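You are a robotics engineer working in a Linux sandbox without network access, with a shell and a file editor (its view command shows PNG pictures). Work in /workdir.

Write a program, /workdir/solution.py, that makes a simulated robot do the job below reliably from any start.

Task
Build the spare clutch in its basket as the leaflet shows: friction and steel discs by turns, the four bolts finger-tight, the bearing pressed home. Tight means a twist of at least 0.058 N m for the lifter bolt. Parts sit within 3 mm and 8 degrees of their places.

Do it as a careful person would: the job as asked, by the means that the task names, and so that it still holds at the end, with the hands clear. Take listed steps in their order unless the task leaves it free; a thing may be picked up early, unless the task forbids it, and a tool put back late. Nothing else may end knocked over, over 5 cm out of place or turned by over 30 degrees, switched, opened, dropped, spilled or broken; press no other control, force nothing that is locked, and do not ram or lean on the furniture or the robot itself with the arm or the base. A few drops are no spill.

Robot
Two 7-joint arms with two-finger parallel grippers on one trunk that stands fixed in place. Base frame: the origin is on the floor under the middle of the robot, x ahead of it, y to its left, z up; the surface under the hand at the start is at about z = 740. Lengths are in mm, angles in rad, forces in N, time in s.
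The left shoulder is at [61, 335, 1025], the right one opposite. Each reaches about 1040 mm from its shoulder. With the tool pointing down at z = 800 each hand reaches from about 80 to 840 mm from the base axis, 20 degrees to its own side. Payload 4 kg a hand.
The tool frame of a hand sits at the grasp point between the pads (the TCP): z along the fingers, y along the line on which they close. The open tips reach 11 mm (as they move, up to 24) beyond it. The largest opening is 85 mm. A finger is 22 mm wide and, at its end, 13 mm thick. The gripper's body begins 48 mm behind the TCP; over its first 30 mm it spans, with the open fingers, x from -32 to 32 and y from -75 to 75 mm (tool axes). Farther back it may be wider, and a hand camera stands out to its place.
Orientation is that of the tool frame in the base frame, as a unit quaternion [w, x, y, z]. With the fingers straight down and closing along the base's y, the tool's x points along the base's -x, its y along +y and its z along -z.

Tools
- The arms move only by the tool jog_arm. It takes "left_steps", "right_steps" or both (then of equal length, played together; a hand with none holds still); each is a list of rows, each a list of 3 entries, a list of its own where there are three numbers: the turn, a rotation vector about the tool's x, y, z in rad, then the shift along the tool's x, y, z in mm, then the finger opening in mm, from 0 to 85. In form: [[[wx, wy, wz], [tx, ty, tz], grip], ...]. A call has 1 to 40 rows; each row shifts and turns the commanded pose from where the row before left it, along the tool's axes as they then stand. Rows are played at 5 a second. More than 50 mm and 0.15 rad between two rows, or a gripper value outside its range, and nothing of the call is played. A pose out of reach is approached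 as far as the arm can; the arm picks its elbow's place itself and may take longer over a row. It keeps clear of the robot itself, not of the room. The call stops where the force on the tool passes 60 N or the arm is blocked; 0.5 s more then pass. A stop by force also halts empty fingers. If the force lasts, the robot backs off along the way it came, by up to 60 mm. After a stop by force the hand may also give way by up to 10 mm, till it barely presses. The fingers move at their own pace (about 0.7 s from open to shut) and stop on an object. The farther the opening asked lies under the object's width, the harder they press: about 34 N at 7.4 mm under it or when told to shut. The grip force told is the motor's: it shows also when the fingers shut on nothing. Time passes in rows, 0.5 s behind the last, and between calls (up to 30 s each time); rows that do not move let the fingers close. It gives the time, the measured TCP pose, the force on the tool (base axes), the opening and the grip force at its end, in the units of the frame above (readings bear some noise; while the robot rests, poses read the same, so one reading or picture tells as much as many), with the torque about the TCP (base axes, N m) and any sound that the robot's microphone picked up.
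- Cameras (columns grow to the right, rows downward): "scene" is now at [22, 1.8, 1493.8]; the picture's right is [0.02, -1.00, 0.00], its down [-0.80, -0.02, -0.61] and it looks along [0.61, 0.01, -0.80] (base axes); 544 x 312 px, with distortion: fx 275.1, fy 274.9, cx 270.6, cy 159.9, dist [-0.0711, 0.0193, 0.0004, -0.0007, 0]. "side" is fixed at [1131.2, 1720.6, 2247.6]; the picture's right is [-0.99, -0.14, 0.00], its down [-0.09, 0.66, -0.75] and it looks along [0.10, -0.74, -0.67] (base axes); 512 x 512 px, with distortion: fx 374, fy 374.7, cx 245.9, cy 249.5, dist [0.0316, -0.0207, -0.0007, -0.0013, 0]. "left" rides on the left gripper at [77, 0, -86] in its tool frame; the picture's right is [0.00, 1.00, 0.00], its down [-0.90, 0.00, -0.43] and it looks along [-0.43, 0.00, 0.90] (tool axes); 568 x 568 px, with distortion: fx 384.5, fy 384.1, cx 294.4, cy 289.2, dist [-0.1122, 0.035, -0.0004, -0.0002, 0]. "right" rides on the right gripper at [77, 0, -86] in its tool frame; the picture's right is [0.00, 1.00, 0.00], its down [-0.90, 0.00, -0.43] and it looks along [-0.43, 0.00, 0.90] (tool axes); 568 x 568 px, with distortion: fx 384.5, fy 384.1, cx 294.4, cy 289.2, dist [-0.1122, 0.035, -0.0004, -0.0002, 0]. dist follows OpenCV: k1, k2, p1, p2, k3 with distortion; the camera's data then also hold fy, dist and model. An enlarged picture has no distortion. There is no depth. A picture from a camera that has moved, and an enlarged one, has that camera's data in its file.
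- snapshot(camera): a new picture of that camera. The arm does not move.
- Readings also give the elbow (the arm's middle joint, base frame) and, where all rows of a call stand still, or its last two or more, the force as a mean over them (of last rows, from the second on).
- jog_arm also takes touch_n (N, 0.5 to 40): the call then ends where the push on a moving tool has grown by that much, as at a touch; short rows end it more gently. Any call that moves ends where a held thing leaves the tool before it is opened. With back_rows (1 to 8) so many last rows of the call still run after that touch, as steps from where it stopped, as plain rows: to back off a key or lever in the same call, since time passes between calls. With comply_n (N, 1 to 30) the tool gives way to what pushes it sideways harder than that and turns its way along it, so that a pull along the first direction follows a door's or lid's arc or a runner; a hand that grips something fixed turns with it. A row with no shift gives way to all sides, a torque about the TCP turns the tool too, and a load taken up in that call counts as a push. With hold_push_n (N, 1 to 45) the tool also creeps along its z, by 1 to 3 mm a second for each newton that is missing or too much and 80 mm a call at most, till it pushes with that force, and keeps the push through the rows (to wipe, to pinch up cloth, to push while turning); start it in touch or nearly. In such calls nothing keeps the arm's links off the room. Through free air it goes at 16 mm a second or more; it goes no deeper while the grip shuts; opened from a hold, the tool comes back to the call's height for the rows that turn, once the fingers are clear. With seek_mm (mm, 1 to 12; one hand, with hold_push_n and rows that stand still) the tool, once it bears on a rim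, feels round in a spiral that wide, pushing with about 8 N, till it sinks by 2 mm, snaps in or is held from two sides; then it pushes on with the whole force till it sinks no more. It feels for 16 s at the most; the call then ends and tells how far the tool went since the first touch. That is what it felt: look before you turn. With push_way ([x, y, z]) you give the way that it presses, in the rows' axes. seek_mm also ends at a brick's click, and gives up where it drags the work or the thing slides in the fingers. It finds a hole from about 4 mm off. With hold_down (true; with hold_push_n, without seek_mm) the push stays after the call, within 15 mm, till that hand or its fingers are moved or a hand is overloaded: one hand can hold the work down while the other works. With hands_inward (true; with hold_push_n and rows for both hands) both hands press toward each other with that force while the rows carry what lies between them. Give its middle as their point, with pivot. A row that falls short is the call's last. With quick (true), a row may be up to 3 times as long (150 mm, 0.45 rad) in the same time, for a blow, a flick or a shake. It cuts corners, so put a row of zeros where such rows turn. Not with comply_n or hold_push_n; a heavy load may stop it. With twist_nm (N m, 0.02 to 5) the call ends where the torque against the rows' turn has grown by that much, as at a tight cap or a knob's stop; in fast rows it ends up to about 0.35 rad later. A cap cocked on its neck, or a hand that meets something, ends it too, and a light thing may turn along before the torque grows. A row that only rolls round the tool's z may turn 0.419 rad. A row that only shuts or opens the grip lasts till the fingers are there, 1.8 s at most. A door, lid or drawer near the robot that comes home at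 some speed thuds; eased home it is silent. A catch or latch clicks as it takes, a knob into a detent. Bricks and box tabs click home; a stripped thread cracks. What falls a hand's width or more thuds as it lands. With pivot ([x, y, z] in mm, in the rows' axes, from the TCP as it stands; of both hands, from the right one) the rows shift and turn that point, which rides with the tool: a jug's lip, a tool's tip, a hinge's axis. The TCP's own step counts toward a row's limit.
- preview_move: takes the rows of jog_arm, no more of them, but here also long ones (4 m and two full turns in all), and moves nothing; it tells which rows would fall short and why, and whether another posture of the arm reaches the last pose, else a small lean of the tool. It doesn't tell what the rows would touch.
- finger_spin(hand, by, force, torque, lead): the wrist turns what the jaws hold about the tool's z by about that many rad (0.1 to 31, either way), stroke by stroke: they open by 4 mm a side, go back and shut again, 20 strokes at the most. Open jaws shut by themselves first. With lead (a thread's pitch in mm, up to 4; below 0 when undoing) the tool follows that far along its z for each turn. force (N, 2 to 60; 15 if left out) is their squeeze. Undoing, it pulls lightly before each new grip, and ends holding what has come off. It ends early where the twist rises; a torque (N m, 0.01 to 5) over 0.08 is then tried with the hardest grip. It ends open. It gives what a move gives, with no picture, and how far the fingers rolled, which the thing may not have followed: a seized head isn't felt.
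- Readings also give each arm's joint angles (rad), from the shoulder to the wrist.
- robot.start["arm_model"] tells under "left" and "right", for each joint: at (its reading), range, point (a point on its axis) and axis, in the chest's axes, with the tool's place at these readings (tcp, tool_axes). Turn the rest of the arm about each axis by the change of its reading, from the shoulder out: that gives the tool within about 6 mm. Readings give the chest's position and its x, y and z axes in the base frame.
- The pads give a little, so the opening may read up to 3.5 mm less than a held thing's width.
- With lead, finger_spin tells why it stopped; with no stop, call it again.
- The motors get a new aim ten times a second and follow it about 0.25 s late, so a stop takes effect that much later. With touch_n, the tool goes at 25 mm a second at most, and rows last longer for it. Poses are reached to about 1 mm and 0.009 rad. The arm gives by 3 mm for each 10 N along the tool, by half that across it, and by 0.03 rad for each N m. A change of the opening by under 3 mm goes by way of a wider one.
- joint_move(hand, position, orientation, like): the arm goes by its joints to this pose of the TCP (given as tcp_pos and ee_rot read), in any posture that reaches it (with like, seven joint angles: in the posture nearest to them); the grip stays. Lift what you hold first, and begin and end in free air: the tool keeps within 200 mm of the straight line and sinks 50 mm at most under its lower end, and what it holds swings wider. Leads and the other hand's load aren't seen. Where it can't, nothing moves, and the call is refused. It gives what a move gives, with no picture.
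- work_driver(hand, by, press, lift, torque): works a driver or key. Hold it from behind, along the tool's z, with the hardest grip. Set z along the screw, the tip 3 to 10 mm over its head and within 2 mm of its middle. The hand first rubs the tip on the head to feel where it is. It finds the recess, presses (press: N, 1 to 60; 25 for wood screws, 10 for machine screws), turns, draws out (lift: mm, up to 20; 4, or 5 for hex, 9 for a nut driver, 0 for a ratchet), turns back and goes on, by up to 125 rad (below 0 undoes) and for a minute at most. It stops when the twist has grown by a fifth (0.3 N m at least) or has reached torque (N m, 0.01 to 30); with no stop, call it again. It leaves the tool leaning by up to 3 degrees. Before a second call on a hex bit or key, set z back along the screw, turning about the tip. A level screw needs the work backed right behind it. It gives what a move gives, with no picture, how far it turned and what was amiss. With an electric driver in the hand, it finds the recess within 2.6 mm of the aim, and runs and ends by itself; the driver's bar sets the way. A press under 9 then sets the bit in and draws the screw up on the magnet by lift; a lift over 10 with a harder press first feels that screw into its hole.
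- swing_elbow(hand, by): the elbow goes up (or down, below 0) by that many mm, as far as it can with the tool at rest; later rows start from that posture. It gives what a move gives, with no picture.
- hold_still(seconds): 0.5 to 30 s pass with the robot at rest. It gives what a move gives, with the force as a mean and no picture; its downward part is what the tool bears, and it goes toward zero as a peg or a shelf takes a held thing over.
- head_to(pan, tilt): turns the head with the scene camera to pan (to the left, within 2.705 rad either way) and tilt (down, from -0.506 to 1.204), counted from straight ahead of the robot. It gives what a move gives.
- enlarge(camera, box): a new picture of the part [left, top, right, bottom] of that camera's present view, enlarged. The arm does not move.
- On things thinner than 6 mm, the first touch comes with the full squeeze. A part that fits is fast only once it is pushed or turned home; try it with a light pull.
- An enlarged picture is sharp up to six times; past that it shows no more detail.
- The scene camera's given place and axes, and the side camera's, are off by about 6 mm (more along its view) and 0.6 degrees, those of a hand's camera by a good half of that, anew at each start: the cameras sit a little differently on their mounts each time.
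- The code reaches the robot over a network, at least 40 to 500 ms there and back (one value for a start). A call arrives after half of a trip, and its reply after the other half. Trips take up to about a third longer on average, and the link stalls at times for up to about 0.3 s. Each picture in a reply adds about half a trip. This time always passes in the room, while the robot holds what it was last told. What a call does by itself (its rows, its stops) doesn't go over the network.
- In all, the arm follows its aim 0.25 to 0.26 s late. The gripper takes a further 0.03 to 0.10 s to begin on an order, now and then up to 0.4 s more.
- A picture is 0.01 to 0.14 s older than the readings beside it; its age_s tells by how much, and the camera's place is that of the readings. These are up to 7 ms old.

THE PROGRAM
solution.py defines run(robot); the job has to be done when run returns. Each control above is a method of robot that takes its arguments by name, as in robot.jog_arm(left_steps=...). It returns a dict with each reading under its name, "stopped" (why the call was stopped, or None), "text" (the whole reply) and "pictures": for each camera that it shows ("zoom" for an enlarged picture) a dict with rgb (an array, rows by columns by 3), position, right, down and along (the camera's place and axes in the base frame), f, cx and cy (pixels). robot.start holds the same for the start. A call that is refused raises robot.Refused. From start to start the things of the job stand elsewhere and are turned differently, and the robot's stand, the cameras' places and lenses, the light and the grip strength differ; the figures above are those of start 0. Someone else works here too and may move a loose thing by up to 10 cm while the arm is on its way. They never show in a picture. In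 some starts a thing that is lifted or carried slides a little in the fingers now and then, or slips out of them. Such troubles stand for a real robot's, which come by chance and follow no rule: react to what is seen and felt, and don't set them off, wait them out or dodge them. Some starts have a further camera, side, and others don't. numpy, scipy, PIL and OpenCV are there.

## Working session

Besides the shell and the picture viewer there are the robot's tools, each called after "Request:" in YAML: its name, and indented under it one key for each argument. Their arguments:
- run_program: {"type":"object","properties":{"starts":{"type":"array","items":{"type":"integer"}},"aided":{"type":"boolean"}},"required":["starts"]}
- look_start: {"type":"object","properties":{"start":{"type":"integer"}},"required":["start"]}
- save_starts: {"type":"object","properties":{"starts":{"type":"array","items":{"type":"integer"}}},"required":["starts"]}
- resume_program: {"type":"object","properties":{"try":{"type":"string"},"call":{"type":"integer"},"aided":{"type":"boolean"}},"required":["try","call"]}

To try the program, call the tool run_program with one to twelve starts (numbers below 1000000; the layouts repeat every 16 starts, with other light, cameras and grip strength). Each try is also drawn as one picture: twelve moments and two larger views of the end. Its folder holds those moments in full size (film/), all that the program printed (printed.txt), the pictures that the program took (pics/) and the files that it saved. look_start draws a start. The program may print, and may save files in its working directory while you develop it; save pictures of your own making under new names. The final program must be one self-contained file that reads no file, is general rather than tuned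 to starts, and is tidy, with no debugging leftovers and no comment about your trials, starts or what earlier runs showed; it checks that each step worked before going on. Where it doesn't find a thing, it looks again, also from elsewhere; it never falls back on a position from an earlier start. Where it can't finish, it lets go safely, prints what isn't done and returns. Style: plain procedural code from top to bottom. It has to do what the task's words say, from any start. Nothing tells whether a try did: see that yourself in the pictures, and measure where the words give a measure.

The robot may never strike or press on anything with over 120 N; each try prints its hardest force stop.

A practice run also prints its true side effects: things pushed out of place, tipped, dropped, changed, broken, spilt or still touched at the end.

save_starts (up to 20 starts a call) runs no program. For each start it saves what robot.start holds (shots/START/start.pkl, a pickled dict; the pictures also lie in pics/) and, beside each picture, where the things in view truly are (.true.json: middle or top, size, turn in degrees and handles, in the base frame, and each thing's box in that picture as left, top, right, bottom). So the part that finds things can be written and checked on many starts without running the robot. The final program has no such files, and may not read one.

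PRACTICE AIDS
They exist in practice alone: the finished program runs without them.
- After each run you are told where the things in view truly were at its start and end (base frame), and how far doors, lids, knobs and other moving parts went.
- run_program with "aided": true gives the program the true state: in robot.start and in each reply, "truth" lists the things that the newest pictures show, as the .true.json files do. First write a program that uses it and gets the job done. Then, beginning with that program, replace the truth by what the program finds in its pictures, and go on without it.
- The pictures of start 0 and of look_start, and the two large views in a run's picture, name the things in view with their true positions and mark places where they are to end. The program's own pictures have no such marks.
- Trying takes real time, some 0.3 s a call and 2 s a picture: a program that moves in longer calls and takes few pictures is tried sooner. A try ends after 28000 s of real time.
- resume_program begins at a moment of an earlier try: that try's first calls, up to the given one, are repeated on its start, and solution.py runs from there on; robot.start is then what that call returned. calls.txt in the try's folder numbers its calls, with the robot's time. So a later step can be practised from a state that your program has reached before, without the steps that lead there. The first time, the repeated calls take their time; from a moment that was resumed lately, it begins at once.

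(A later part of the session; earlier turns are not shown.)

```bash
cd /workdir; cat src/50_look* src/55_find*
```

```text
# ---------------------------------------------------------------- looking

TABLE = 740
EYE = shift(77, 0, -86) @ turn('y', -25.46) @ turn('z', 90)
ROUND_TOUR = (260, 12), (260, 35), (340, 12), (260, 35), (240, 25), (195, 25), (300, 25), (280, 35), (210, 15)


def picture_of(hand, point, radius):
    """An enlarged view of a ball from the hand's camera, with the fingers masked out."""
    tool, whole = tool_pose(hand), state['whole'][hand]
    x, y, depth = moved(inverse(tool @ EYE @ state['mount'].get(hand, np.eye(4))), point)
    squeeze = 1 + whole['dist'][0] * min((x * x + y * y) / depth ** 2, 1)
    size = np.array(whole['rgb'].shape[1::-1])
    half = np.clip(radius * whole['f'] / depth, size[0] / 12, size.min() / 2)
    middle = np.clip(np.array([x, y]) / depth * squeeze * whole['f'] + [whole['cx'], whole['cy']], half, size - half)
    reply = call('enlarge', camera=hand, box=[int(edge) for edge in (*(middle - half), *(middle + half))])
    view = view_of(reply['pictures']['zoom'], hand)
    view.update(told=shift(*state['bias'][hand]) @ view['told'], tool=tool_pose(hand), opening=opening_of(hand))
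    mask_fingers(view)
    return view


def box(pose, xs, ys, zs):
    return moved(pose, [(x, y, z) for x in xs for y in ys for z in zs])


def hide(view, corners):
    """Masks the solid with these corners out of the view."""
    corners = moved(inverse(camera_of(view)), corners)
    points = np.linspace(corners[:, None], corners[None], 12).reshape(-1, 3)
    spots = np.rint(pixels(view, points[points[:, 2] > 20])).astype(np.int32)
    if len(spots):
        cv2.fillConvexPoly(view['clear'], cv2.convexHull(spots), 0)


def mask_fingers(view):
    half, tip, grow = view['opening'] / 2, tip_reach(view['opening']), 0.8 if view['hand'] in state['mount'] else 8
    for side in (-1, 1):
        for wide, inner, outer, low, high in ((11, 0, 7.5, 0, -38), (11, 5, 13.5, -6, -38), (20, -2, 45, -38, -80)):
            hide(view, box(view['tool'], (-wide - grow, wide + grow),
                           (side * (half + inner - grow), side * (half + outer + grow)), (tip + low + grow, tip + high)))


def viewpoint(point, distance, yaw, tilt):
    """The tool pose that has the point at this distance in the part of its picture that the fingers leave free."""
    tool = turn('z', yaw) @ DOWN @ turn('y', tilt)
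    return placed(tool, point - moved(tool @ EYE @ turn('x', 13), [0, 0, distance]))


def look(hand, point, radius, distance, unlike=(), slant=12):
    """Takes the hand's camera to where it sees the point at about this slant, and not as the views in unlike do."""
    poses = [viewpoint(point, distance, yaw, tilt) for yaw in range(0, 360, 15) for tilt in range(-40, 51, 10)]
    sights = np.array([(pose @ EYE)[:3, 3] - point for pose in poses]) / distance
    cost = efforts(hand, poses, hand_balls(opening_of(hand)) + [0, 0, 0, 12], airspace(hand))
    cost += 0.4 * np.abs(np.degrees(np.arccos(sights[:, 2])) - slant) + [0.1 * (180 - lean(pose)) for pose in poses]
    for view in unlike:
        sight = camera_of(view)[:3, 3] - point
        cost += 30 * np.exp(-((sights - sight / np.linalg.norm(sight)) ** 2).sum(1) / 0.3 ** 2)
        cost += [6 * pose[:3, 0] @ view['tool'][:3, 0] for pose in poses]
    for best in np.argsort(cost)[:min(4, np.isfinite(cost).sum())]:
        try:
            travel(hand, poses[best])
            return picture_of(hand, point, radius)
        except Trouble as trouble:
            print(f'Looking from elsewhere: {trouble}.')
    raise Trouble(f'the {hand} camera cannot be brought there')


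def locate_basket():
    """Finds the basket roughly in the first pictures or, failing that, in more from the head."""
    pictures, matches = state['whole'], []
    for pan, tilt in ((0, 0.75), (0.4, 0.95), (-0.4, 0.95), (0, 1.15), (0, 0.92)):
        for view in map(view_of, pictures.values()):
            matches += [best_matches(BASKET, [view], [shift(x, y, TABLE) @ turn('z', yaw) for yaw in (-12, 0, 12)], 75, 3)[0]
                        for x in range(300, 800, 140) for y in range(-280, 281, 140)]
        score, pose = max(matches, key=lambda match: match[0])
        if score > 1:
            break
        call('head_to', pan=pan, tilt=tilt)
        pictures = call('snapshot', camera='scene')['pictures']
    if score < 0.75:
        raise Trouble('the basket is not to be seen')
    state.update(bench=pose, built=[dict(part=BASKET, pose=pose)], last=pose[:3, 3])
    return state['built'][0]


def solve_mount(hand, views):
    """Finds how the hand's camera sits on its mount, and where the basket is, from views of it from all sides."""
    guess, spread = state['bench'], np.array([5, 5, 7, 0.01, 0.01, 0.01, 20, 20, 10, 0.1])
    starts = [guess @ shift(z=z) @ turn('z', yaw) for z in (-12, -6, 0, 6, 12) for yaw in range(-8, 9, 4)]
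    seen = [inverse(view['told']) @ best_matches(BASKET, [view], starts, 35, 1.5)[0][1] for view in views]
    marks = ring([90], [6], 4)

    def bench_at(unknowns):
        return guess @ screw([*unknowns[6:9], 0, 0, unknowns[9]])

    def in_camera(unknowns, view):
        return inverse(view['told'] @ screw(unknowns)) @ bench_at(unknowns)

    def misses(unknowns):
        return np.r_[unknowns, np.ravel([pixels(view, moved(in_camera(unknowns * spread, view), marks))
                                         - pixels(view, moved(pose, marks)) for view, pose in zip(views, seen)]) / 4]

    rough = spread * least_squares(misses, np.zeros(10), loss='soft_l1').x
    unknowns, support = fit_edges(BASKET['shape'], views, in_camera, spread, (4, 4, 3, 2, 1.5, 1, 0.7, 0.5, 0.5), rough)
    return screw(unknowns), bench_at(unknowns), np.sort(support)[1]


def calibrate(hand):
    """Looks at the basket from several sides to learn how the hand's camera sits.

    The first hand to do so fixes the bench frame; the other one's readings are brought into line with it.
    """
    views = []
    for distance, slant in ROUND_TOUR:
        views.append(look(hand, moved(state['bench'], [0, 0, 15]), 115, distance, views, slant))
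        if len(views) >= 6:
            mount, bench, support = solve_mount(hand, views[-6:])
            if support > 0.42:
                break
    else:
        raise Trouble(f'the {hand} camera does not make out the basket')
    if state['mount']:
        state['bias'][hand] = state['bench'][:3, 3] - bench[:3, 3]
        state['aim'][hand] = shift(*state['bias'][hand]) @ state['aim'][hand]
        bench = state['bench'] @ turn('z', heading(inverse(state['bench']) @ bench) / 2)
    state['bench'] = state['built'][0]['pose'] = bench
    state['mount'][hand] = mount


# ---------------------------------------------------------------- finding parts

FREE = 5, 5, 4, 0.12, 0.12, 0.2
UPRIGHT = 5, 5, 0.5, 0.003, 0.003, 0.2
REGIONS = {'left': ((-125, 245), (-40, 470)), 'right': ((-125, 400), (-560, -40))}


def middle_of(part, pose):
    return moved(pose, [0, 0, part['shape']['height'] / 2])


def refine(part, pose, views, spread, first=2.5):
    """The pose adjusted, within about this spread, to the edges in the views, and how well they bear it out.

    The last view decides where the part is: one taken from another posture of the arm may be a little off.
    """
    pivot, order = shift(z=part['shape']['height'] / 2), [id(view) for view in views]

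    def adjusted(move):
        return about(pose @ pivot, move[:6]) @ inverse(pivot)

    def in_camera(move, view):
        return shift(*move[6 + 2 * order.index(id(view)):][:2]) @ inverse(camera_of(view)) @ adjusted(move)

    spread = np.r_[spread, [0.4] * (2 * len(views) - 2)]
    move, support = fit_edges(part['shape'], views, in_camera, spread, np.geomspace(first, 0.35, 7))
    return adjusted(move), support.min()


def likeness(part, pose, view):
    """How much of the part's tint shows where it should."""
    if part['tint'] is None:
        return 1.0
    middle, margin = middle_of(part, pose), int(part['shape']['radius']) + 35
    plan = plan_of(view, middle - [margin, margin, 0], 2 * margin + 1, 1, part['tint'])
    spots = on_level(camera_of(view)[:3, 3], moved(pose, part['paint']), middle)
    return sample(plan, spots[None] + margin)[..., 2].mean()


def shows(part, pose, view):
    """Whether the colour there speaks for the part; a steel disc has to cover the friction disc under it."""
    if part is STEEL:
        return likeness(FRICTION, pose, view) < 0.4
    return part is BOLT or likeness(part, pose, view) > 0.3


def best_turn(part, pose, views, spread, count=5):
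    """The best fit from this pose and from some turns of it about the part's axis."""
    count = count if part['period'] > 15 else 1
    turns = [turn('z', wrapped(k * part['period'] / count, part['period'])) for k in range(count)]
    return best_of(refine(part, pose @ yaw, views, spread) for yaw in turns)


def best_of(fits):
    return max(fits, key=lambda fit: fit[1], default=(None, 0))


def closer(part, views, poses, reach, tries, flat=UPRIGHT):
    """The part's pose, from one of these within reach, and how well the views bear it out.

    Of each way to lie, so many matches are tried; flat is the spread for those that do not lean.
    """
    def fitted(pose, count=1):
        pose, support = best_turn(part, pose, views, flat if lean(pose) < 1 else FREE, count)
        return pose, support - 0.05 * (lean(pose) > 1)

    pitch, ways = np.clip(part['shape']['radius'] / 30, 0.6, 1.5), {}
    for _, pose in best_matches(part, views, poses, reach, pitch, 0.2 if part is BOLT else 1):
        ways.setdefault((round(lean(pose)), round(pose[2, 3]) * (lean(pose) < 1)), []).append(pose)
    best = best_of(fitted(pose) for (slope, _), poses in ways.items() for pose in poses[:tries if slope else 1])
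    return fitted(best[0], 5) if tries > 1 else best


def lies_at(part, point):
    """The poses in which the part may lie at this point of the table; a bolt in its block stands 6 mm higher."""
    x, y, _ = moved(inverse(state['bench']), point)
    level = state['bench'][2, 3] + 6 * (part is BOLT and abs(x) < 77 and abs(y + 385) < 13)
    return [shift(*point[:2], level) @ lie for lie in part['lies']]


def glimpses(part, views, poses, reach):
    """Scores and points at which the views show something like the part in one of the poses, the likeliest first."""
    pitch = np.clip(part['shape']['radius'] / 12, 1.5, 2.5)
    scores, offsets = sweep(part, views, poses, reach, pitch)
    scores, across = scores.max(0), 2 * int(part['shape']['radius'] / pitch) + 1
    peaks = scores == cv2.dilate(scores, np.ones((across, across)))
    best, middle = np.argwhere(peaks)[np.argsort(-scores[peaks])][:8], middle_of(part, poses[0])
    return [(scores[row, column], middle + [offsets[column], offsets[row], 0]) for row, column in best]


def hunt(part, views, point, reach, top):
    """The part's pose within reach of the point, however it has landed and with its middle up to top over the bench."""
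    def tumbles_at(spot, heights):
        poses = [shift(*spot + [0, 0, height]) @ tumble for height in heights for tumble in part['tumbles']]
        return [pose for pose in poses if moved(pose, core)[:, 2].min() > state['bench'][2, 3] - 3]

    core, found, spots = hull_of(part, -4), [], []
    for height in np.arange(part['shape']['height'] / 2 - 6 * (part['shape']['radius'] < 10), top, 6):
        poses = tumbles_at(np.r_[point[:2], state['bench'][2, 3]], [height])
        found += glimpses(part, views, poses, reach)[:3] if poses else []
    for _, spot in sorted(found, key=lambda glimpse: -glimpse[0]):
        if len(spots) < 4 and all(np.linalg.norm(spot - other) > 10 for other in spots):
            spots.append(spot)
    fits = [closer(part, views, tumbles_at(spot, (-2, 2)), 8, 2, FREE) for spot in spots]
    return best_of(fit for fit in fits if all(shows(part, fit[0], view) for view in views))


def crowded(part, middle, others):
    """Whether a part there would be off the table, or where the basket or one of the others is."""
    x, y, _ = moved(inverse(state['bench']), middle)
    if not (-130 < x < 445 and -565 < y < 480) or np.hypot(x, y) < 66 or np.hypot(abs(x) - 59, abs(y) - 64) < 9:
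        return True
    for other in others:
        away, (inner, outer) = np.hypot(*(middle - middle_of(other['part'], other['pose']))[:2]), span(other['part'])
        if inner - part['shape']['radius'] < away < outer + 4:
            return True
    return False


def span(part):
    """The inner and outer radius of the part's body."""
    return part['tubes'][0][2:4]


def notice(view, point, reach):
    """Brings the lists of loose things and of doubtful ones up to date with what the view shows round the point."""
    def free(thing):
        return not crowded(thing['part'], middle_of(thing['part'], thing['pose']), things)

    hide(view, box(state['bench'] @ LEAFLET, (0, 5), (-215, 215), (0, 305)))
    table, rest = shift(*point[:2], state['bench'][2, 3]), dict(view, clear=view['clear'].copy())
    things, hints = [], [hint for hint in state['hints'] if not in_sight(hint, view, point, reach)]
    for part in PARTS:
        few = [table @ lie for lie in part['lies'][::len(part['lies']) // 6 + 1]]
        for score, spot in glimpses(part, [rest], few, reach):
            if score > part['glimpse'] and not crowded(part, spot, things):
                pose, support = closer(part, [rest], lies_at(part, spot), 14, 1)
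                thing = dict(part=part, pose=pose, views=[view], merit=support + 0.3 * likeness(part, pose, rest))
                if support > 0.5 and thing['merit'] > (0.72 if part['tint'] else 0.85) and free(thing):
                    things.append(thing)
                elif thing['merit'] > (0.5 if part['tint'] else 0.62):
                    hints.append(thing)
        for thing in state['things']:
            if thing['part'] is part and free(thing) and not in_sight(thing, view, point, reach):
                things.append(thing)
        for thing in things:
            if thing['part'] is part and not span(part)[0]:
                hide(rest, moved(thing['pose'], ring([span(part)[1] + 1], [0, part['tubes'][0][5]], 12)))
    state.update(things=things, hints=list(filter(free, hints)))


def in_sight(thing, view, point, reach):
    rim = moved(inverse(camera_of(view)) @ thing['pose'], hull_of(thing['part'], 4))
    clear = sample(view['clear'], pixels(view, rim)[None])
    return clear.min() > 0.99 and np.abs(thing['pose'][:2, 3] - point[:2]).max() < reach - 15


def hand_for(point):
    """The hand on the point's side of the basket; near the middle, the one that is at work."""
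    side = moved(inverse(state['bench']), point)[1]
    return state['active'] if abs(side) < 100 else HANDS[int(side < 0)]


def survey(point, distance, slant=12):
    """Looks at the table round the point and notes what lies there.  Returns the view, if one could be had."""
    try:
        view = look(hand_for(point), point, 0.41 * distance, distance, slant=slant)
    except Trouble as trouble:
        print(f'A place was not seen: {trouble}.')
        return None
    notice(view, point, distance / 2)
    return view


def tiles(hand, pitch):
    """Points about this far apart all over the hand's side of the table, but for what is behind the leaflet."""
    xs, ys = (np.linspace(low, high, 2 * round((high - low) / pitch) + 1)[1::2] for low, high in REGIONS[hand])
    return [moved(state['bench'], [x, y, 10]) for y in ys for x in xs if x < 245 or y < -150]


def examine(part, spot):
    """The part that lies at about this spot on the table, by two close views; None if they do not show it."""
    radius = part['shape']['radius']
    view = survey(spot, 215 + 3 * radius)
    seen = [(np.hypot(*(middle_of(part, thing['pose']) - spot)[:2]), thing) for thing in state['things'] + state['hints']
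            if thing['part'] is part and thing['views'][0] is view]
    if not seen or min(away for away, _ in seen) > radius + 20:
        return None
    thing = min(seen, key=lambda pair: pair[0])[1]
    spot = middle_of(part, thing['pose'])
    forget(thing)
    try:
        views = [view, look(view['hand'], spot, radius + 40, 190 + 2 * radius, [view], 22)]
    except Trouble as trouble:
        print(f'A second view was not to be had: {trouble}.')
        views = [view]
    pose, support = closer(part, views, lies_at(part, spot), 14, 3)
    if support < 0.5 and len(views) > 1:
        pose, support = best_of([(pose, support), hunt(part, views, spot, 12 + radius / 2, 20 + radius / 2)])
    if support < 0.42 or not shows(part, pose, views[-1]):
        return None
    state['things'].append(dict(part=part, pose=pose, views=views, merit=support + 0.3))
    return state['things'][-1]


def astray_on_clutch(part):
    """The part as it lies on the clutch or close beside it, by two views; None if they do not show it."""
    point, radius, views = moved(state['bench'], [0, 0, 50]), part['shape']['radius'], []
    for _ in range(2):
        views.append(look(state['active'], point, 85 + 0.8 * radius, 215 + 1.5 * radius, views, 17))
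        for thing in state['built']:
            if thing['part'] is part and not span(part)[0]:
                hide(views[-1], moved(thing['pose'], hull_of(part)))
    pose, support = hunt(part, views, point, 80, clutch_top() + 15 + part['shape']['height'] / 2)
    return dict(part=part, pose=pose, views=views) if support > 0.4 else None


def search(part, tried, distance, slant, pitch):
    """Looks where such a part was seen last, then round that place, then all over the table from this distance."""
    def likeliest(things, patience):
        ranked = [(sum(apart(thing['pose'], pose) < 10 for pose in tried),
                   apart(thing['pose'], state['bench']) - 500 * thing['merit'], number)
                  for number, thing in enumerate(things) if thing['part'] is part]
        return things[min(ranked)[2]] if ranked and min(ranked)[0] < patience else None

    points = [point for hand in HANDS for point in tiles(hand, pitch)]
    while True:
        known = likeliest(state['things'], 5)
        lead = known or likeliest(state['hints'], 2)
        if lead:
            forget(lead)
            tried.append(lead['pose'])
            state['last'] = middle_of(part, lead['pose'])
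            thing = examine(part, state['last'])
            if thing:
                return thing
            if known:
                survey(state['last'], 380, 20)
        elif points:
            points.sort(key=lambda point: (hand_for(point) != state['active'], np.linalg.norm(point - state['last'])))
            survey(points.pop(0), distance, slant)
        else:
            return None


def find(part, tried):
    """A loose part of this kind, seen just now.  The places that are looked into go on the list of those tried."""
    for distance, slant, pitch in (380, 12, 230), (290, 28, 170), (230, 20, 130):
        thing = search(part, tried, distance, slant, pitch) or astray_on_clutch(part)
        if thing:
            return thing
    raise Trouble(f'no {part["name"]} is to be seen')


def forget(thing):
    for kind in ('things', 'hints'):
        state[kind] = [other for other in state[kind] if other is not thing]
```

```bash
cd /workdir; cat src/60_grasp* src/70_job*
```

```text
# ---------------------------------------------------------------- taking and setting

ASIDES = np.vstack([[0, 0], [0, 0], circle(0.9, corners=4), circle(1.7, corners=4, first=45)])


def turns_of(part):
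    """The turns about its axis with which the part fits its seat."""
    return np.array([turn('z', yaw) for yaw in range(0, 360, 15 if part is BOLT else part['period'])])


def alike_poses(part, pose):
    """All the poses in which the part would look as it does in this one."""
    ends = [pose, pose @ shift(z=part['shape']['height']) @ DOWN][:1 + ('two_ended' in part)]
    return np.array([end @ turn('z', yaw) for end in ends for yaw in range(0, 360, part['period'])])


def seating_efforts(hand, part, grip, tools, around):
    """What the tool poses that seat the part cost, where letting go from lower down is worth more."""
    tools = np.vstack([lifted(tools, part['drop']), lifted(tools, max(part['drop'] - 14, 0))])
    high, low = efforts(hand, tools, hand_balls(grip['release']), around, 55).reshape(2, -1)
    return np.minimum(high + 10, low)


def choose_grip(thing, grips, seat=None):
    """The hand, the one of the grips and the tool's pose on the part that suit the thing as it lies, and its seat."""
    part, least, choice = thing['part'], np.inf, None
    first, poses = hand_for(thing['pose'][:3, 3]), alike_poses(part, thing['pose'])
    for hand in sorted(HANDS, key=lambda hand: hand != first):
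        around = obstacles(hand, but=thing)
        for grip in sorted(grips, key=lambda grip: grip['cost']):
            cost = grip['cost'] + 30 * (hand != first)
            if cost > least:
                break
            tools = poses @ grip['tool']
            tools = tools[np.abs(tools[:, 2, 1]) < 0.6]
            if not len(tools):
                continue
            taking = efforts(hand, tools, np.vstack([hand_balls(grip['opening']), hand_balls(grip['width'])]), around, 55)
            taking += np.minimum(0.3 * np.hypot(*(tools - tool_pose(hand))[:, :2, 3].T), 5)
            taking += 80 * np.maximum(np.abs(tools[:, 2, 1]) - 0.2, 0)
            if seat is not None and cost + taking.min() < least:
                cost += seating_efforts(hand, part, grip, seat @ turns_of(part) @ grip['tool'], around).min()
            if cost + taking.min() < least:
                least, choice = cost + taking.min(), (hand, grip, inverse(thing['pose']) @ tools[taking.argmin()])
    if not choice:
        raise OutOfReach(f'no hand can get at the {part["name"]}')
    return choice


def open_to(hand, opening):
    if state['grip'][hand] != opening:
        jog(hand, opening=opening)


def shut_on(hand, grip):
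    """Shuts the fingers by stages, so that they meet the part slowly."""
    stages = [grip['width'] + 5, grip['width'] + 1.5, grip['width'] - 2.5, 0]
    call('jog_arm', **{hand + '_steps': [[[0, 0, 0], [0, 0, 0], float(opening)] for opening in stages]})
    state['grip'][hand], state['release'] = 0, grip['opening']


def hover(hand, thing, grip, hold, frame=0):
    """Brings the open hand over the thing and takes a picture of it, at least frame in radius."""
    travel(hand, lifted(thing['pose'] @ hold, 45))
    open_to(hand, grip['opening'])
    return picture_of(hand, middle_of(thing['part'], thing['pose']), max(thing['part']['shape']['radius'] + 14, frame))


def size_up(thing, grips, seat):
    """Hovers over the thing and measures it until the hand stands ready for the grip that suits it best."""
    part = thing['part']
    hand, grip, hold = choose_grip(thing, grips, seat)
    for _ in range(3):
        views, planned = thing['views'] + [hover(hand, thing, grip, hold)], thing['pose'] @ hold
        pose, support = best_turn(part, thing['pose'], views, UPRIGHT if lean(thing['pose']) < 1 else FREE, 3)
        if support < 0.36:
            raise Trouble(f'the {part["name"]} is not where it was')
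        thing['pose'], hovering = pose, hand
        hand, grip, hold = choose_grip(thing, grips, seat)
        change = inverse(planned) @ pose @ hold
        if hand == hovering and np.linalg.norm(change[:3, 3]) < 25 and np.linalg.norm(rotation_vector(change)) < 0.7:
            open_to(hand, grip['opening'])
            return hand, grip, hold
    raise Trouble(f'the {part["name"]} looks different each time')


def close_in(hand, goal):
    """Lowers the fingers straight down to the goal, feeling their way; near the table, till they touch it."""
    settle(hand, placed(goal, np.r_[goal[:2, 3], max(state['aim'][hand][2, 3], goal[2, 3] + 15)]))
    if jog(hand, lifted(goal, 5), pace=4.5, touch_n=6):
        raise Trouble('the fingers have met something')
    if lowest(goal, hand_balls(opening_of(hand))) < 1.6:
        jog(hand, lifted(goal, -3), pace=1, touch_n=3)
    elif jog(hand, goal, pace=1.5, touch_n=4):
        rise(hand, 0.4)
    elif apart(tool_pose(hand), goal) > 0.7:
        settle(hand, goal)


def pick(thing, grips, seat=None):
    """Takes hold of the thing by one of the grips, so that it can be set in the seat.  Returns the hand."""
    hand, grip, hold = size_up(thing, grips, seat)
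    close_in(hand, thing['pose'] @ hold)
    shut_on(hand, grip)
    width = opening_of(hand)
    if width < 2 or seat is not None and abs(width - grip['width']) > 3:
        raise Trouble(f'the fingers hold {width:.0f} mm instead of {grip["width"]:.0f} mm')
    x, _, z = (inverse(tool_pose(hand)) @ thing['pose'] @ hold)[:3, 3]
    forget(thing)
    state['held'][hand] = {'part': thing['part'], 'grip': grip, 'in hand': shift(x, 0, z) @ inverse(grip['tool'])}
    return hand


def holding(hand):
    return hand in state['held'] and opening_of(hand) > 2


def put_aside(hand):
    """Lays the held part on a free place of the table, near the robot and as nearly upright as can be."""
    held, around = state['held'][hand], obstacles(hand)
    part, handy = held['part'], shift(450, 120 if hand == 'left' else -200)
    room = ring(range(0, int(part['shape']['radius']) + 30, 8), [8], 16)
    spots = np.array([state['bench'] @ shift(x, y) for x in range(-70, 200, 30) for y in range(-450, 451, 30)])
    spots = spots[clearances(spots, np.c_[room, np.full(len(room), 6)], around).min(1) > 0]
    poses = [spot @ lie @ turn('z', yaw) for spot in sorted(spots, key=lambda spot: apart(spot, handy))[:20:4]
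             for yaw in range(0, 360, 30) for lie in part['lies'][::2]]
    if not poses:
        raise Trouble(f'there is no room for the {part["name"]}')
    tools = lifted(np.array(poses), 10) @ inverse(held['in hand'])
    costs = efforts(hand, tools, hand_balls(state['release']), around, 55)
    costs += [0.3 * (lean(pose) + 180 - lean(tool)) + pose[2, 3] for pose, tool in zip(poses, tools)]
    if not np.isfinite(costs.min()):
        raise Trouble(f'the {part["name"]} cannot be laid down as it is held')
    travel(hand, tools[costs.argmin()])
    lay_down(hand)


def lay_down(hand):
    """Lowers the hand until it or what it holds touches something, and lets go."""
    height = state['aim'][hand][2, 3] - state['bench'][2, 3]
    jog(hand, lifted(state['aim'][hand], -height), pace=3, touch_n=4)
    let_go(hand, state['release'])


def check_hold(hand, view):
    """Finds how the held part sits between the fingers by now."""
    held = state['held'][hand]
    part, pads = held['part'], shift(z=tip_reach(opening_of(hand)) - 3)

    def fitted(spread, start=0, doubt=0.0, spin=0):
        def in_hand(move):
            return pads @ screw(move) @ inverse(pads) @ held['in hand'] @ turn('z', spin)

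        def in_camera(move, view):
            return inverse(camera_of(view)) @ view['tool'] @ in_hand(move)

        move, support = fit_edges(part['shape'], [view], in_camera, np.array(spread), np.geomspace(2.5, 0.35, 7), start)
        return in_hand(move), support[0] - doubt

    fits = [fitted((0.8, 0.7, 1.5, 0.02, 0.03, 0.03), spin=spin) for spin in ((0, 20, 40) if part is BOLT else (0,))]
    if best_of(fits)[1] < 0.58:
        fits += [fitted((3, 0.7, 5, 0.07, 0.2, 0.1), np.array([x, 0, z, 0, tilt, 0]), 0.08)
                 for x in (-4, 0, 4) for z in (-3, 1, 5) for tilt in (-0.2, 0, 0.2)]
    in_hand, support = best_of(fits)
    if support < 0.33 or opening_of(hand) < held['grip']['width'] - 4:
        raise Trouble(f'the {part["name"]} has slipped')
    held['in hand'] = in_hand


def upright(pose, level):
    return shift(*pose[:2, 3], level) @ turn('z', heading(pose))


def follow(base, view):
    """Measures again where the base lies and how it is turned; all that is on the shaft goes with it."""
    if base['part'] is not BASKET:
        pose, support = refine(base['part'], base['pose'], [view], (0.7, 0.7, 0.3, 0.002, 0.002, 0.06), 2)
        if support > 0.3:
            move_clutch(upright(pose, base['pose'][2, 3]) @ inverse(base['pose']))


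def move_clutch(change):
    for thing in state['built'][1:]:
        thing['pose'] = change @ thing['pose']


def line_up(hand, base, offset):
    """Brings the held part over its seat and measures both.  Returns the tool's pose that would seat it."""
    held = state['held'][hand]
    part, radius = held['part'], held['part']['shape']['radius']
    goal = base['pose'] @ offset @ inverse(held['in hand'])
    for _ in range(3):
        travel(hand, goal)
        middle = middle_of(part, tool_pose(hand) @ held['in hand'])
        view = picture_of(hand, middle - [0, 0, 8 * (radius < 20)], max(radius + 18, 52))
        check_hold(hand, view)
        if radius < 40:
            hide(view, moved(view['tool'] @ held['in hand'], hull_of(part, 1)))
            follow(base, view)
        planned, goal = goal, base['pose'] @ offset @ inverse(held['in hand'])
        if np.abs(goal - planned)[:3, 3].max() < 5 and np.linalg.norm(rotation_vector(inverse(planned) @ goal)) < 0.1:
            return goal
    raise Trouble(f'the {part["name"]} does not keep still in the fingers')


def set_down(hand, base, offset):
    """Lowers the held part into its seat, which lies at this offset from the base, and lets go of it there."""
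    held, around = state['held'][hand], obstacles(hand)
    part, grip = held['part'], held['grip']
    offsets, balls = offset @ turns_of(part), hand_balls(grip['release'])
    offset = offsets[seating_efforts(hand, part, grip, base['pose'] @ offsets @ inverse(held['in hand']), around).argmin()]
    entry = part['entry'] - (inverse(state['bench']) @ base['pose'] @ offset)[2, 3]
    for attempt, aside in enumerate(ASIDES):
        goal = shift(*aside) @ line_up(hand, base, offset)
        heights = np.arange(0, part['drop'] + 0.1, 0.25)
        free = clearances(np.array([lifted(goal, height) for height in heights]), balls, around).min(1) > 0.7
        early = max(heights[free.argmax()] if free.any() else part['drop'], min(entry - 6, part['drop'] - 14))
        settle(hand, lifted(goal, max(entry, early) + 5))
        touched = jog(hand, lifted(goal, early if early else -2.5), pace=1.5, touch_n=5)
        if not holding(hand):
            raise Trouble(f'the {part["name"]} has slipped')
        if touched and tool_pose(hand)[2, 3] - goal[2, 3] > part['drop'] + 2 and attempt % 2 == 0:
            bear_down(hand, 8, 3, seek_mm=3)
        proud = tool_pose(hand)[2, 3] - goal[2, 3]
        if proud < part['drop'] + 2:
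            if touched and early:
                rise(hand, max(early - proud, 0.8))
            let_go(hand, grip['release'])
            return
    raise Trouble(f'the {part["name"]} does not go into its seat')


def let_go(hand, opening):
    state['held'].pop(hand, None)
    jog(hand, opening=opening)


def recover():
    """After trouble: lays down what the hand at work still holds, and leaves its fingers open."""
    hand = state['active']
    if hand in state['held']:
        call('hold_still', seconds=1)
    try:
        if holding(hand):
            put_aside(hand)
    except Trouble as trouble:
        print(f'Letting go here: {trouble}.')
        if holding(hand):
            lay_down(hand)
    if state['grip'][hand] == 0:
        let_go(hand, state['release'])


# ---------------------------------------------------------------- the job

SEATED = 1.5, 1.5, 2, 0.04, 0.04, 0.06
DISCS = (FRICTION, 43), (STEEL, 46), (FRICTION, 47.6), (STEEL, 50.5), (FRICTION, 52)
STEPS = ('basket found', 'four-post plate set', 'discs stacked', 'clutch centre set', 'springs set',
         'lifter plate set', 'bolts set', 'bolts tight', 'bearing pressed home')


def in_seat(part, pose, seat):
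    error = inverse(seat) @ pose
    turned = abs(wrapped(heading(error), part['period'])) if part['period'] in (45, 90) else 0
    return apart(pose, seat) < part['play'] and -3 < error[2, 3] < 2.5 and lean(error) < part['lean'] and turned < 5


def seated(part, base, offset):
    """The part, if one of two close views shows it in its seat."""
    views, radius = [], part['shape']['radius']
    for slant in (25, 18):
        point = middle_of(part, base['pose'] @ offset)
        views.append(look(state['active'], point, max(radius + 20, 56), 175 + radius / 2, views, slant))
        follow(base, views[-1])
        seat = base['pose'] @ offset
        pose, support = best_turn(part, seat, views[-1:], SEATED, 5 if part is BOLT else 1)
        if support > 0.42 and shows(part, pose, views[-1]) and in_seat(part, pose, seat):
            return dict(part=part, pose=pose, views=views[-1:])
    return None


def install(part, base, offset):
    """Fetches a part and sets it at this offset from the base, again and again until it sits there."""
    tried, thing = [], None
    for _ in range(14):
        thing, seat = thing or find(part, tried), base['pose'] @ offset
        if in_seat(part, thing['pose'], seat):
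            state['built'].append(dict(part=part, pose=upright(thing['pose'], seat[2, 3])))
            return state['built'][-1]
        try:
            try:
                set_down(pick(thing, part['grips'], seat), base, offset)
            except OutOfReach:
                put_aside(pick(thing, part['makeshifts']))
        except Trouble as trouble:
            print(f'Trying again: {trouble}.')
            recover()
        state['last'], thing = np.r_[tool_pose(state['active'])[:2, 3], state['bench'][2, 3] + 10], None
        if apart(shift(*state['last']), state['bench']) < 140:
            thing = seated(part, base, offset) or astray_on_clutch(part)
        if not thing:
            survey(state['last'], 380)
    raise Trouble(f'the {part["name"]} could not be put in')


def tighten(bolt, lifter):
    """Spins a bolt down in its hole with the fingers until the twist tells that it is tight.  Returns the turn."""
    hole = min((shift(x, y, -2.7) for x, y in POSTS), key=lambda hole: apart(bolt['pose'], lifter['pose'] @ hole))

    def measure(view, spread):
        follow(lifter, view)
        home = lifter['pose'] @ hole
        start = placed(bolt['pose'], np.r_[home[:2, 3], bolt['pose'][2, 3]])
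        pose, support = best_turn(BOLT, start, [view], spread)
        proud = pose[2, 3] - home[2, 3]
        bolt['pose'] = shift(*home[:2, 3], home[2, 3] + np.clip(proud, 0, 7)) @ turn('z', heading(pose))
        return proud if support > 0.35 else np.inf

    for _ in range(4):
        try:
            hand, grip, hold = choose_grip(bolt, BOLT['grips'][:1])
            measure(hover(hand, bolt, grip, hold, 55), (1, 1, 0.5, 0.04, 0.04, 0.2))
            hand, grip, hold = choose_grip(bolt, BOLT['grips'][:1])
            travel(hand, lifted(bolt['pose'] @ hold, 30))
            close_in(hand, bolt['pose'] @ hold)
        except Trouble as trouble:
            print(f'Trying again: {trouble}.')
            continue
        rolled, tight = 0, False
        while not tight and rolled < 45:
            reply = call('finger_spin', hand=hand, by=min(31, 46 - rolled), lead=1.0, torque=0.12)
            slipping = re.search(r'slip, at about ([0-9.]+)', reply['stopped'] or '')
            tight = float(slipping[1]) > 0.07 if slipping else 'twist' in (reply['stopped'] or '')
            rolled += max(float(reply['fingers rolled']), 3 * (not tight))
        state['aim'][hand], state['grip'][hand] = tool_pose(hand), opening_of(hand)
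        bolt['pose'] = upright(bolt['pose'], max(bolt['pose'][2, 3] - rolled / 6.3, (lifter['pose'] @ hole)[2, 3]))
        open_to(hand, 20)
        rise(hand, 50)
        proud = measure(picture_of(hand, middle_of(BOLT, bolt['pose']), 55), (0.4, 0.4, 2, 0.01, 0.01, 0.2))
        if tight and proud < 1.8:
            return rolled
    raise Trouble('a bolt does not come tight')


def true_up(lifter):
    """Turns the clutch back to the leaflet's angle, if tightening has turned it on its shaft."""
    for _ in range(3):
        if abs(wrapped(heading(inverse(state['bench']) @ lifter['pose']), 90)) < 3.5:
            return
        hand, grip, hold = choose_grip(lifter, LIFTER['grips'][:1])
        follow(lifter, hover(hand, lifter, grip, hold))
        close_in(hand, lifter['pose'] @ hold)
        shut_on(hand, grip)
        astray = wrapped(heading(inverse(state['bench']) @ lifter['pose']), 90)
        back = lifter['pose'] @ turn('z', -astray) @ inverse(lifter['pose'])
        jog(hand, back @ state['aim'][hand], twist_nm=1.0)
        move_clutch(back)
        let_go(hand, grip['release'])
        rise(hand, 50)
        follow(lifter, picture_of(hand, middle_of(LIFTER, lifter['pose']), 55))
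    print('The clutch may stand a little turned on its shaft.')


def press_home(bearing, lifter):
    """Presses the bearing into the lifter plate with the shut fingertips until it sits on the pocket's floor."""
    press = dict(width=0, opening=0, cost=0, tool=shift(z=8) @ DOWN @ shift(z=-tip_reach(0)))
    for force in (30, 38, 45):
        bearing['pose'] = lifter['pose'] @ shift(z=3)
        hand, _, hold = choose_grip(bearing, [press])
        follow(lifter, hover(hand, bearing, press, hold, 55))
        close_in(hand, lifted(bearing['pose'] @ hold, 3))
        bear_down(hand, force, 10)
        proud = tool_pose(hand)[2, 3] - (bearing['pose'] @ hold)[2, 3]
        rise(hand, 30)
        open_to(hand, 50)
        if proud < 1.2 and seated(BEARING, lifter, shift(z=3)):
            return
    raise Trouble('the bearing does not go home')


def begin(robot):
    start = robot.start
    chest = shift(*start['chest position'])
    chest[:3, :3] = Rotation.from_matrix(np.transpose(start['chest axes'])).as_matrix()
    state.update(robot=robot, now=dict(start), model=start['arm_model'], chest=chest, whole=start['pictures'],
                 mount={}, held={}, things=[], hints=[], active='right', release=40, done=0,
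                 bias={hand: np.zeros(3) for hand in HANDS})
    state['aim'] = {hand: tool_pose(hand) for hand in HANDS}
    state['grip'] = {hand: opening_of(hand) for hand in HANDS}


def assemble():
    basket = locate_basket()
    for hand in HANDS:
        calibrate(hand)
        for point in tiles(hand, 240):
            survey(point, 380)
    state['done'] = 1
    plate = install(PLATE, basket, shift(z=38))
    state['done'] = 2
    for disc, level in DISCS:
        install(disc, basket, shift(z=level))
    state['done'] = 3
    follow(plate, look('right', middle_of(PLATE, plate['pose']), 60, 190))
    centre = install(CENTRE, plate, shift(z=6))
    core = dict(part=CORE, pose=centre['pose'])
    state['built'].append(core)
    state['done'] = 4
    for x, y in POSTS:
        install(SPRING, core, shift(x, y, 3.5))
    state['done'] = 5
    lifter = install(LIFTER, core, shift(z=30.7))
    state['done'] = 6
    bolts = [install(BOLT, lifter, shift(x, y, 1.7)) for x, y in POSTS]
    state['done'] = 7
    for _ in range(4):
        if max(tighten(bolts[number], lifter) for number in (0, 2, 1, 3)) < 0.6:
            break
    true_up(lifter)
    state['done'] = 8
    press_home(install(BEARING, lifter, shift(z=5)), lifter)
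    state['done'] = 9


def run(robot):
    begin(robot)
    try:
        assemble()
        print('The clutch is built.')
    except (Trouble, robot.Refused) as trouble:
        print(f'Stopped: {trouble}. Not done: {", ".join(STEPS[state["done"]:])}.')
    try:
        if 'bench' in state:
            recover()
            park(state['active'])
    except (Trouble, robot.Refused) as trouble:
        print(f'The hand is not back at rest: {trouble}.')
```

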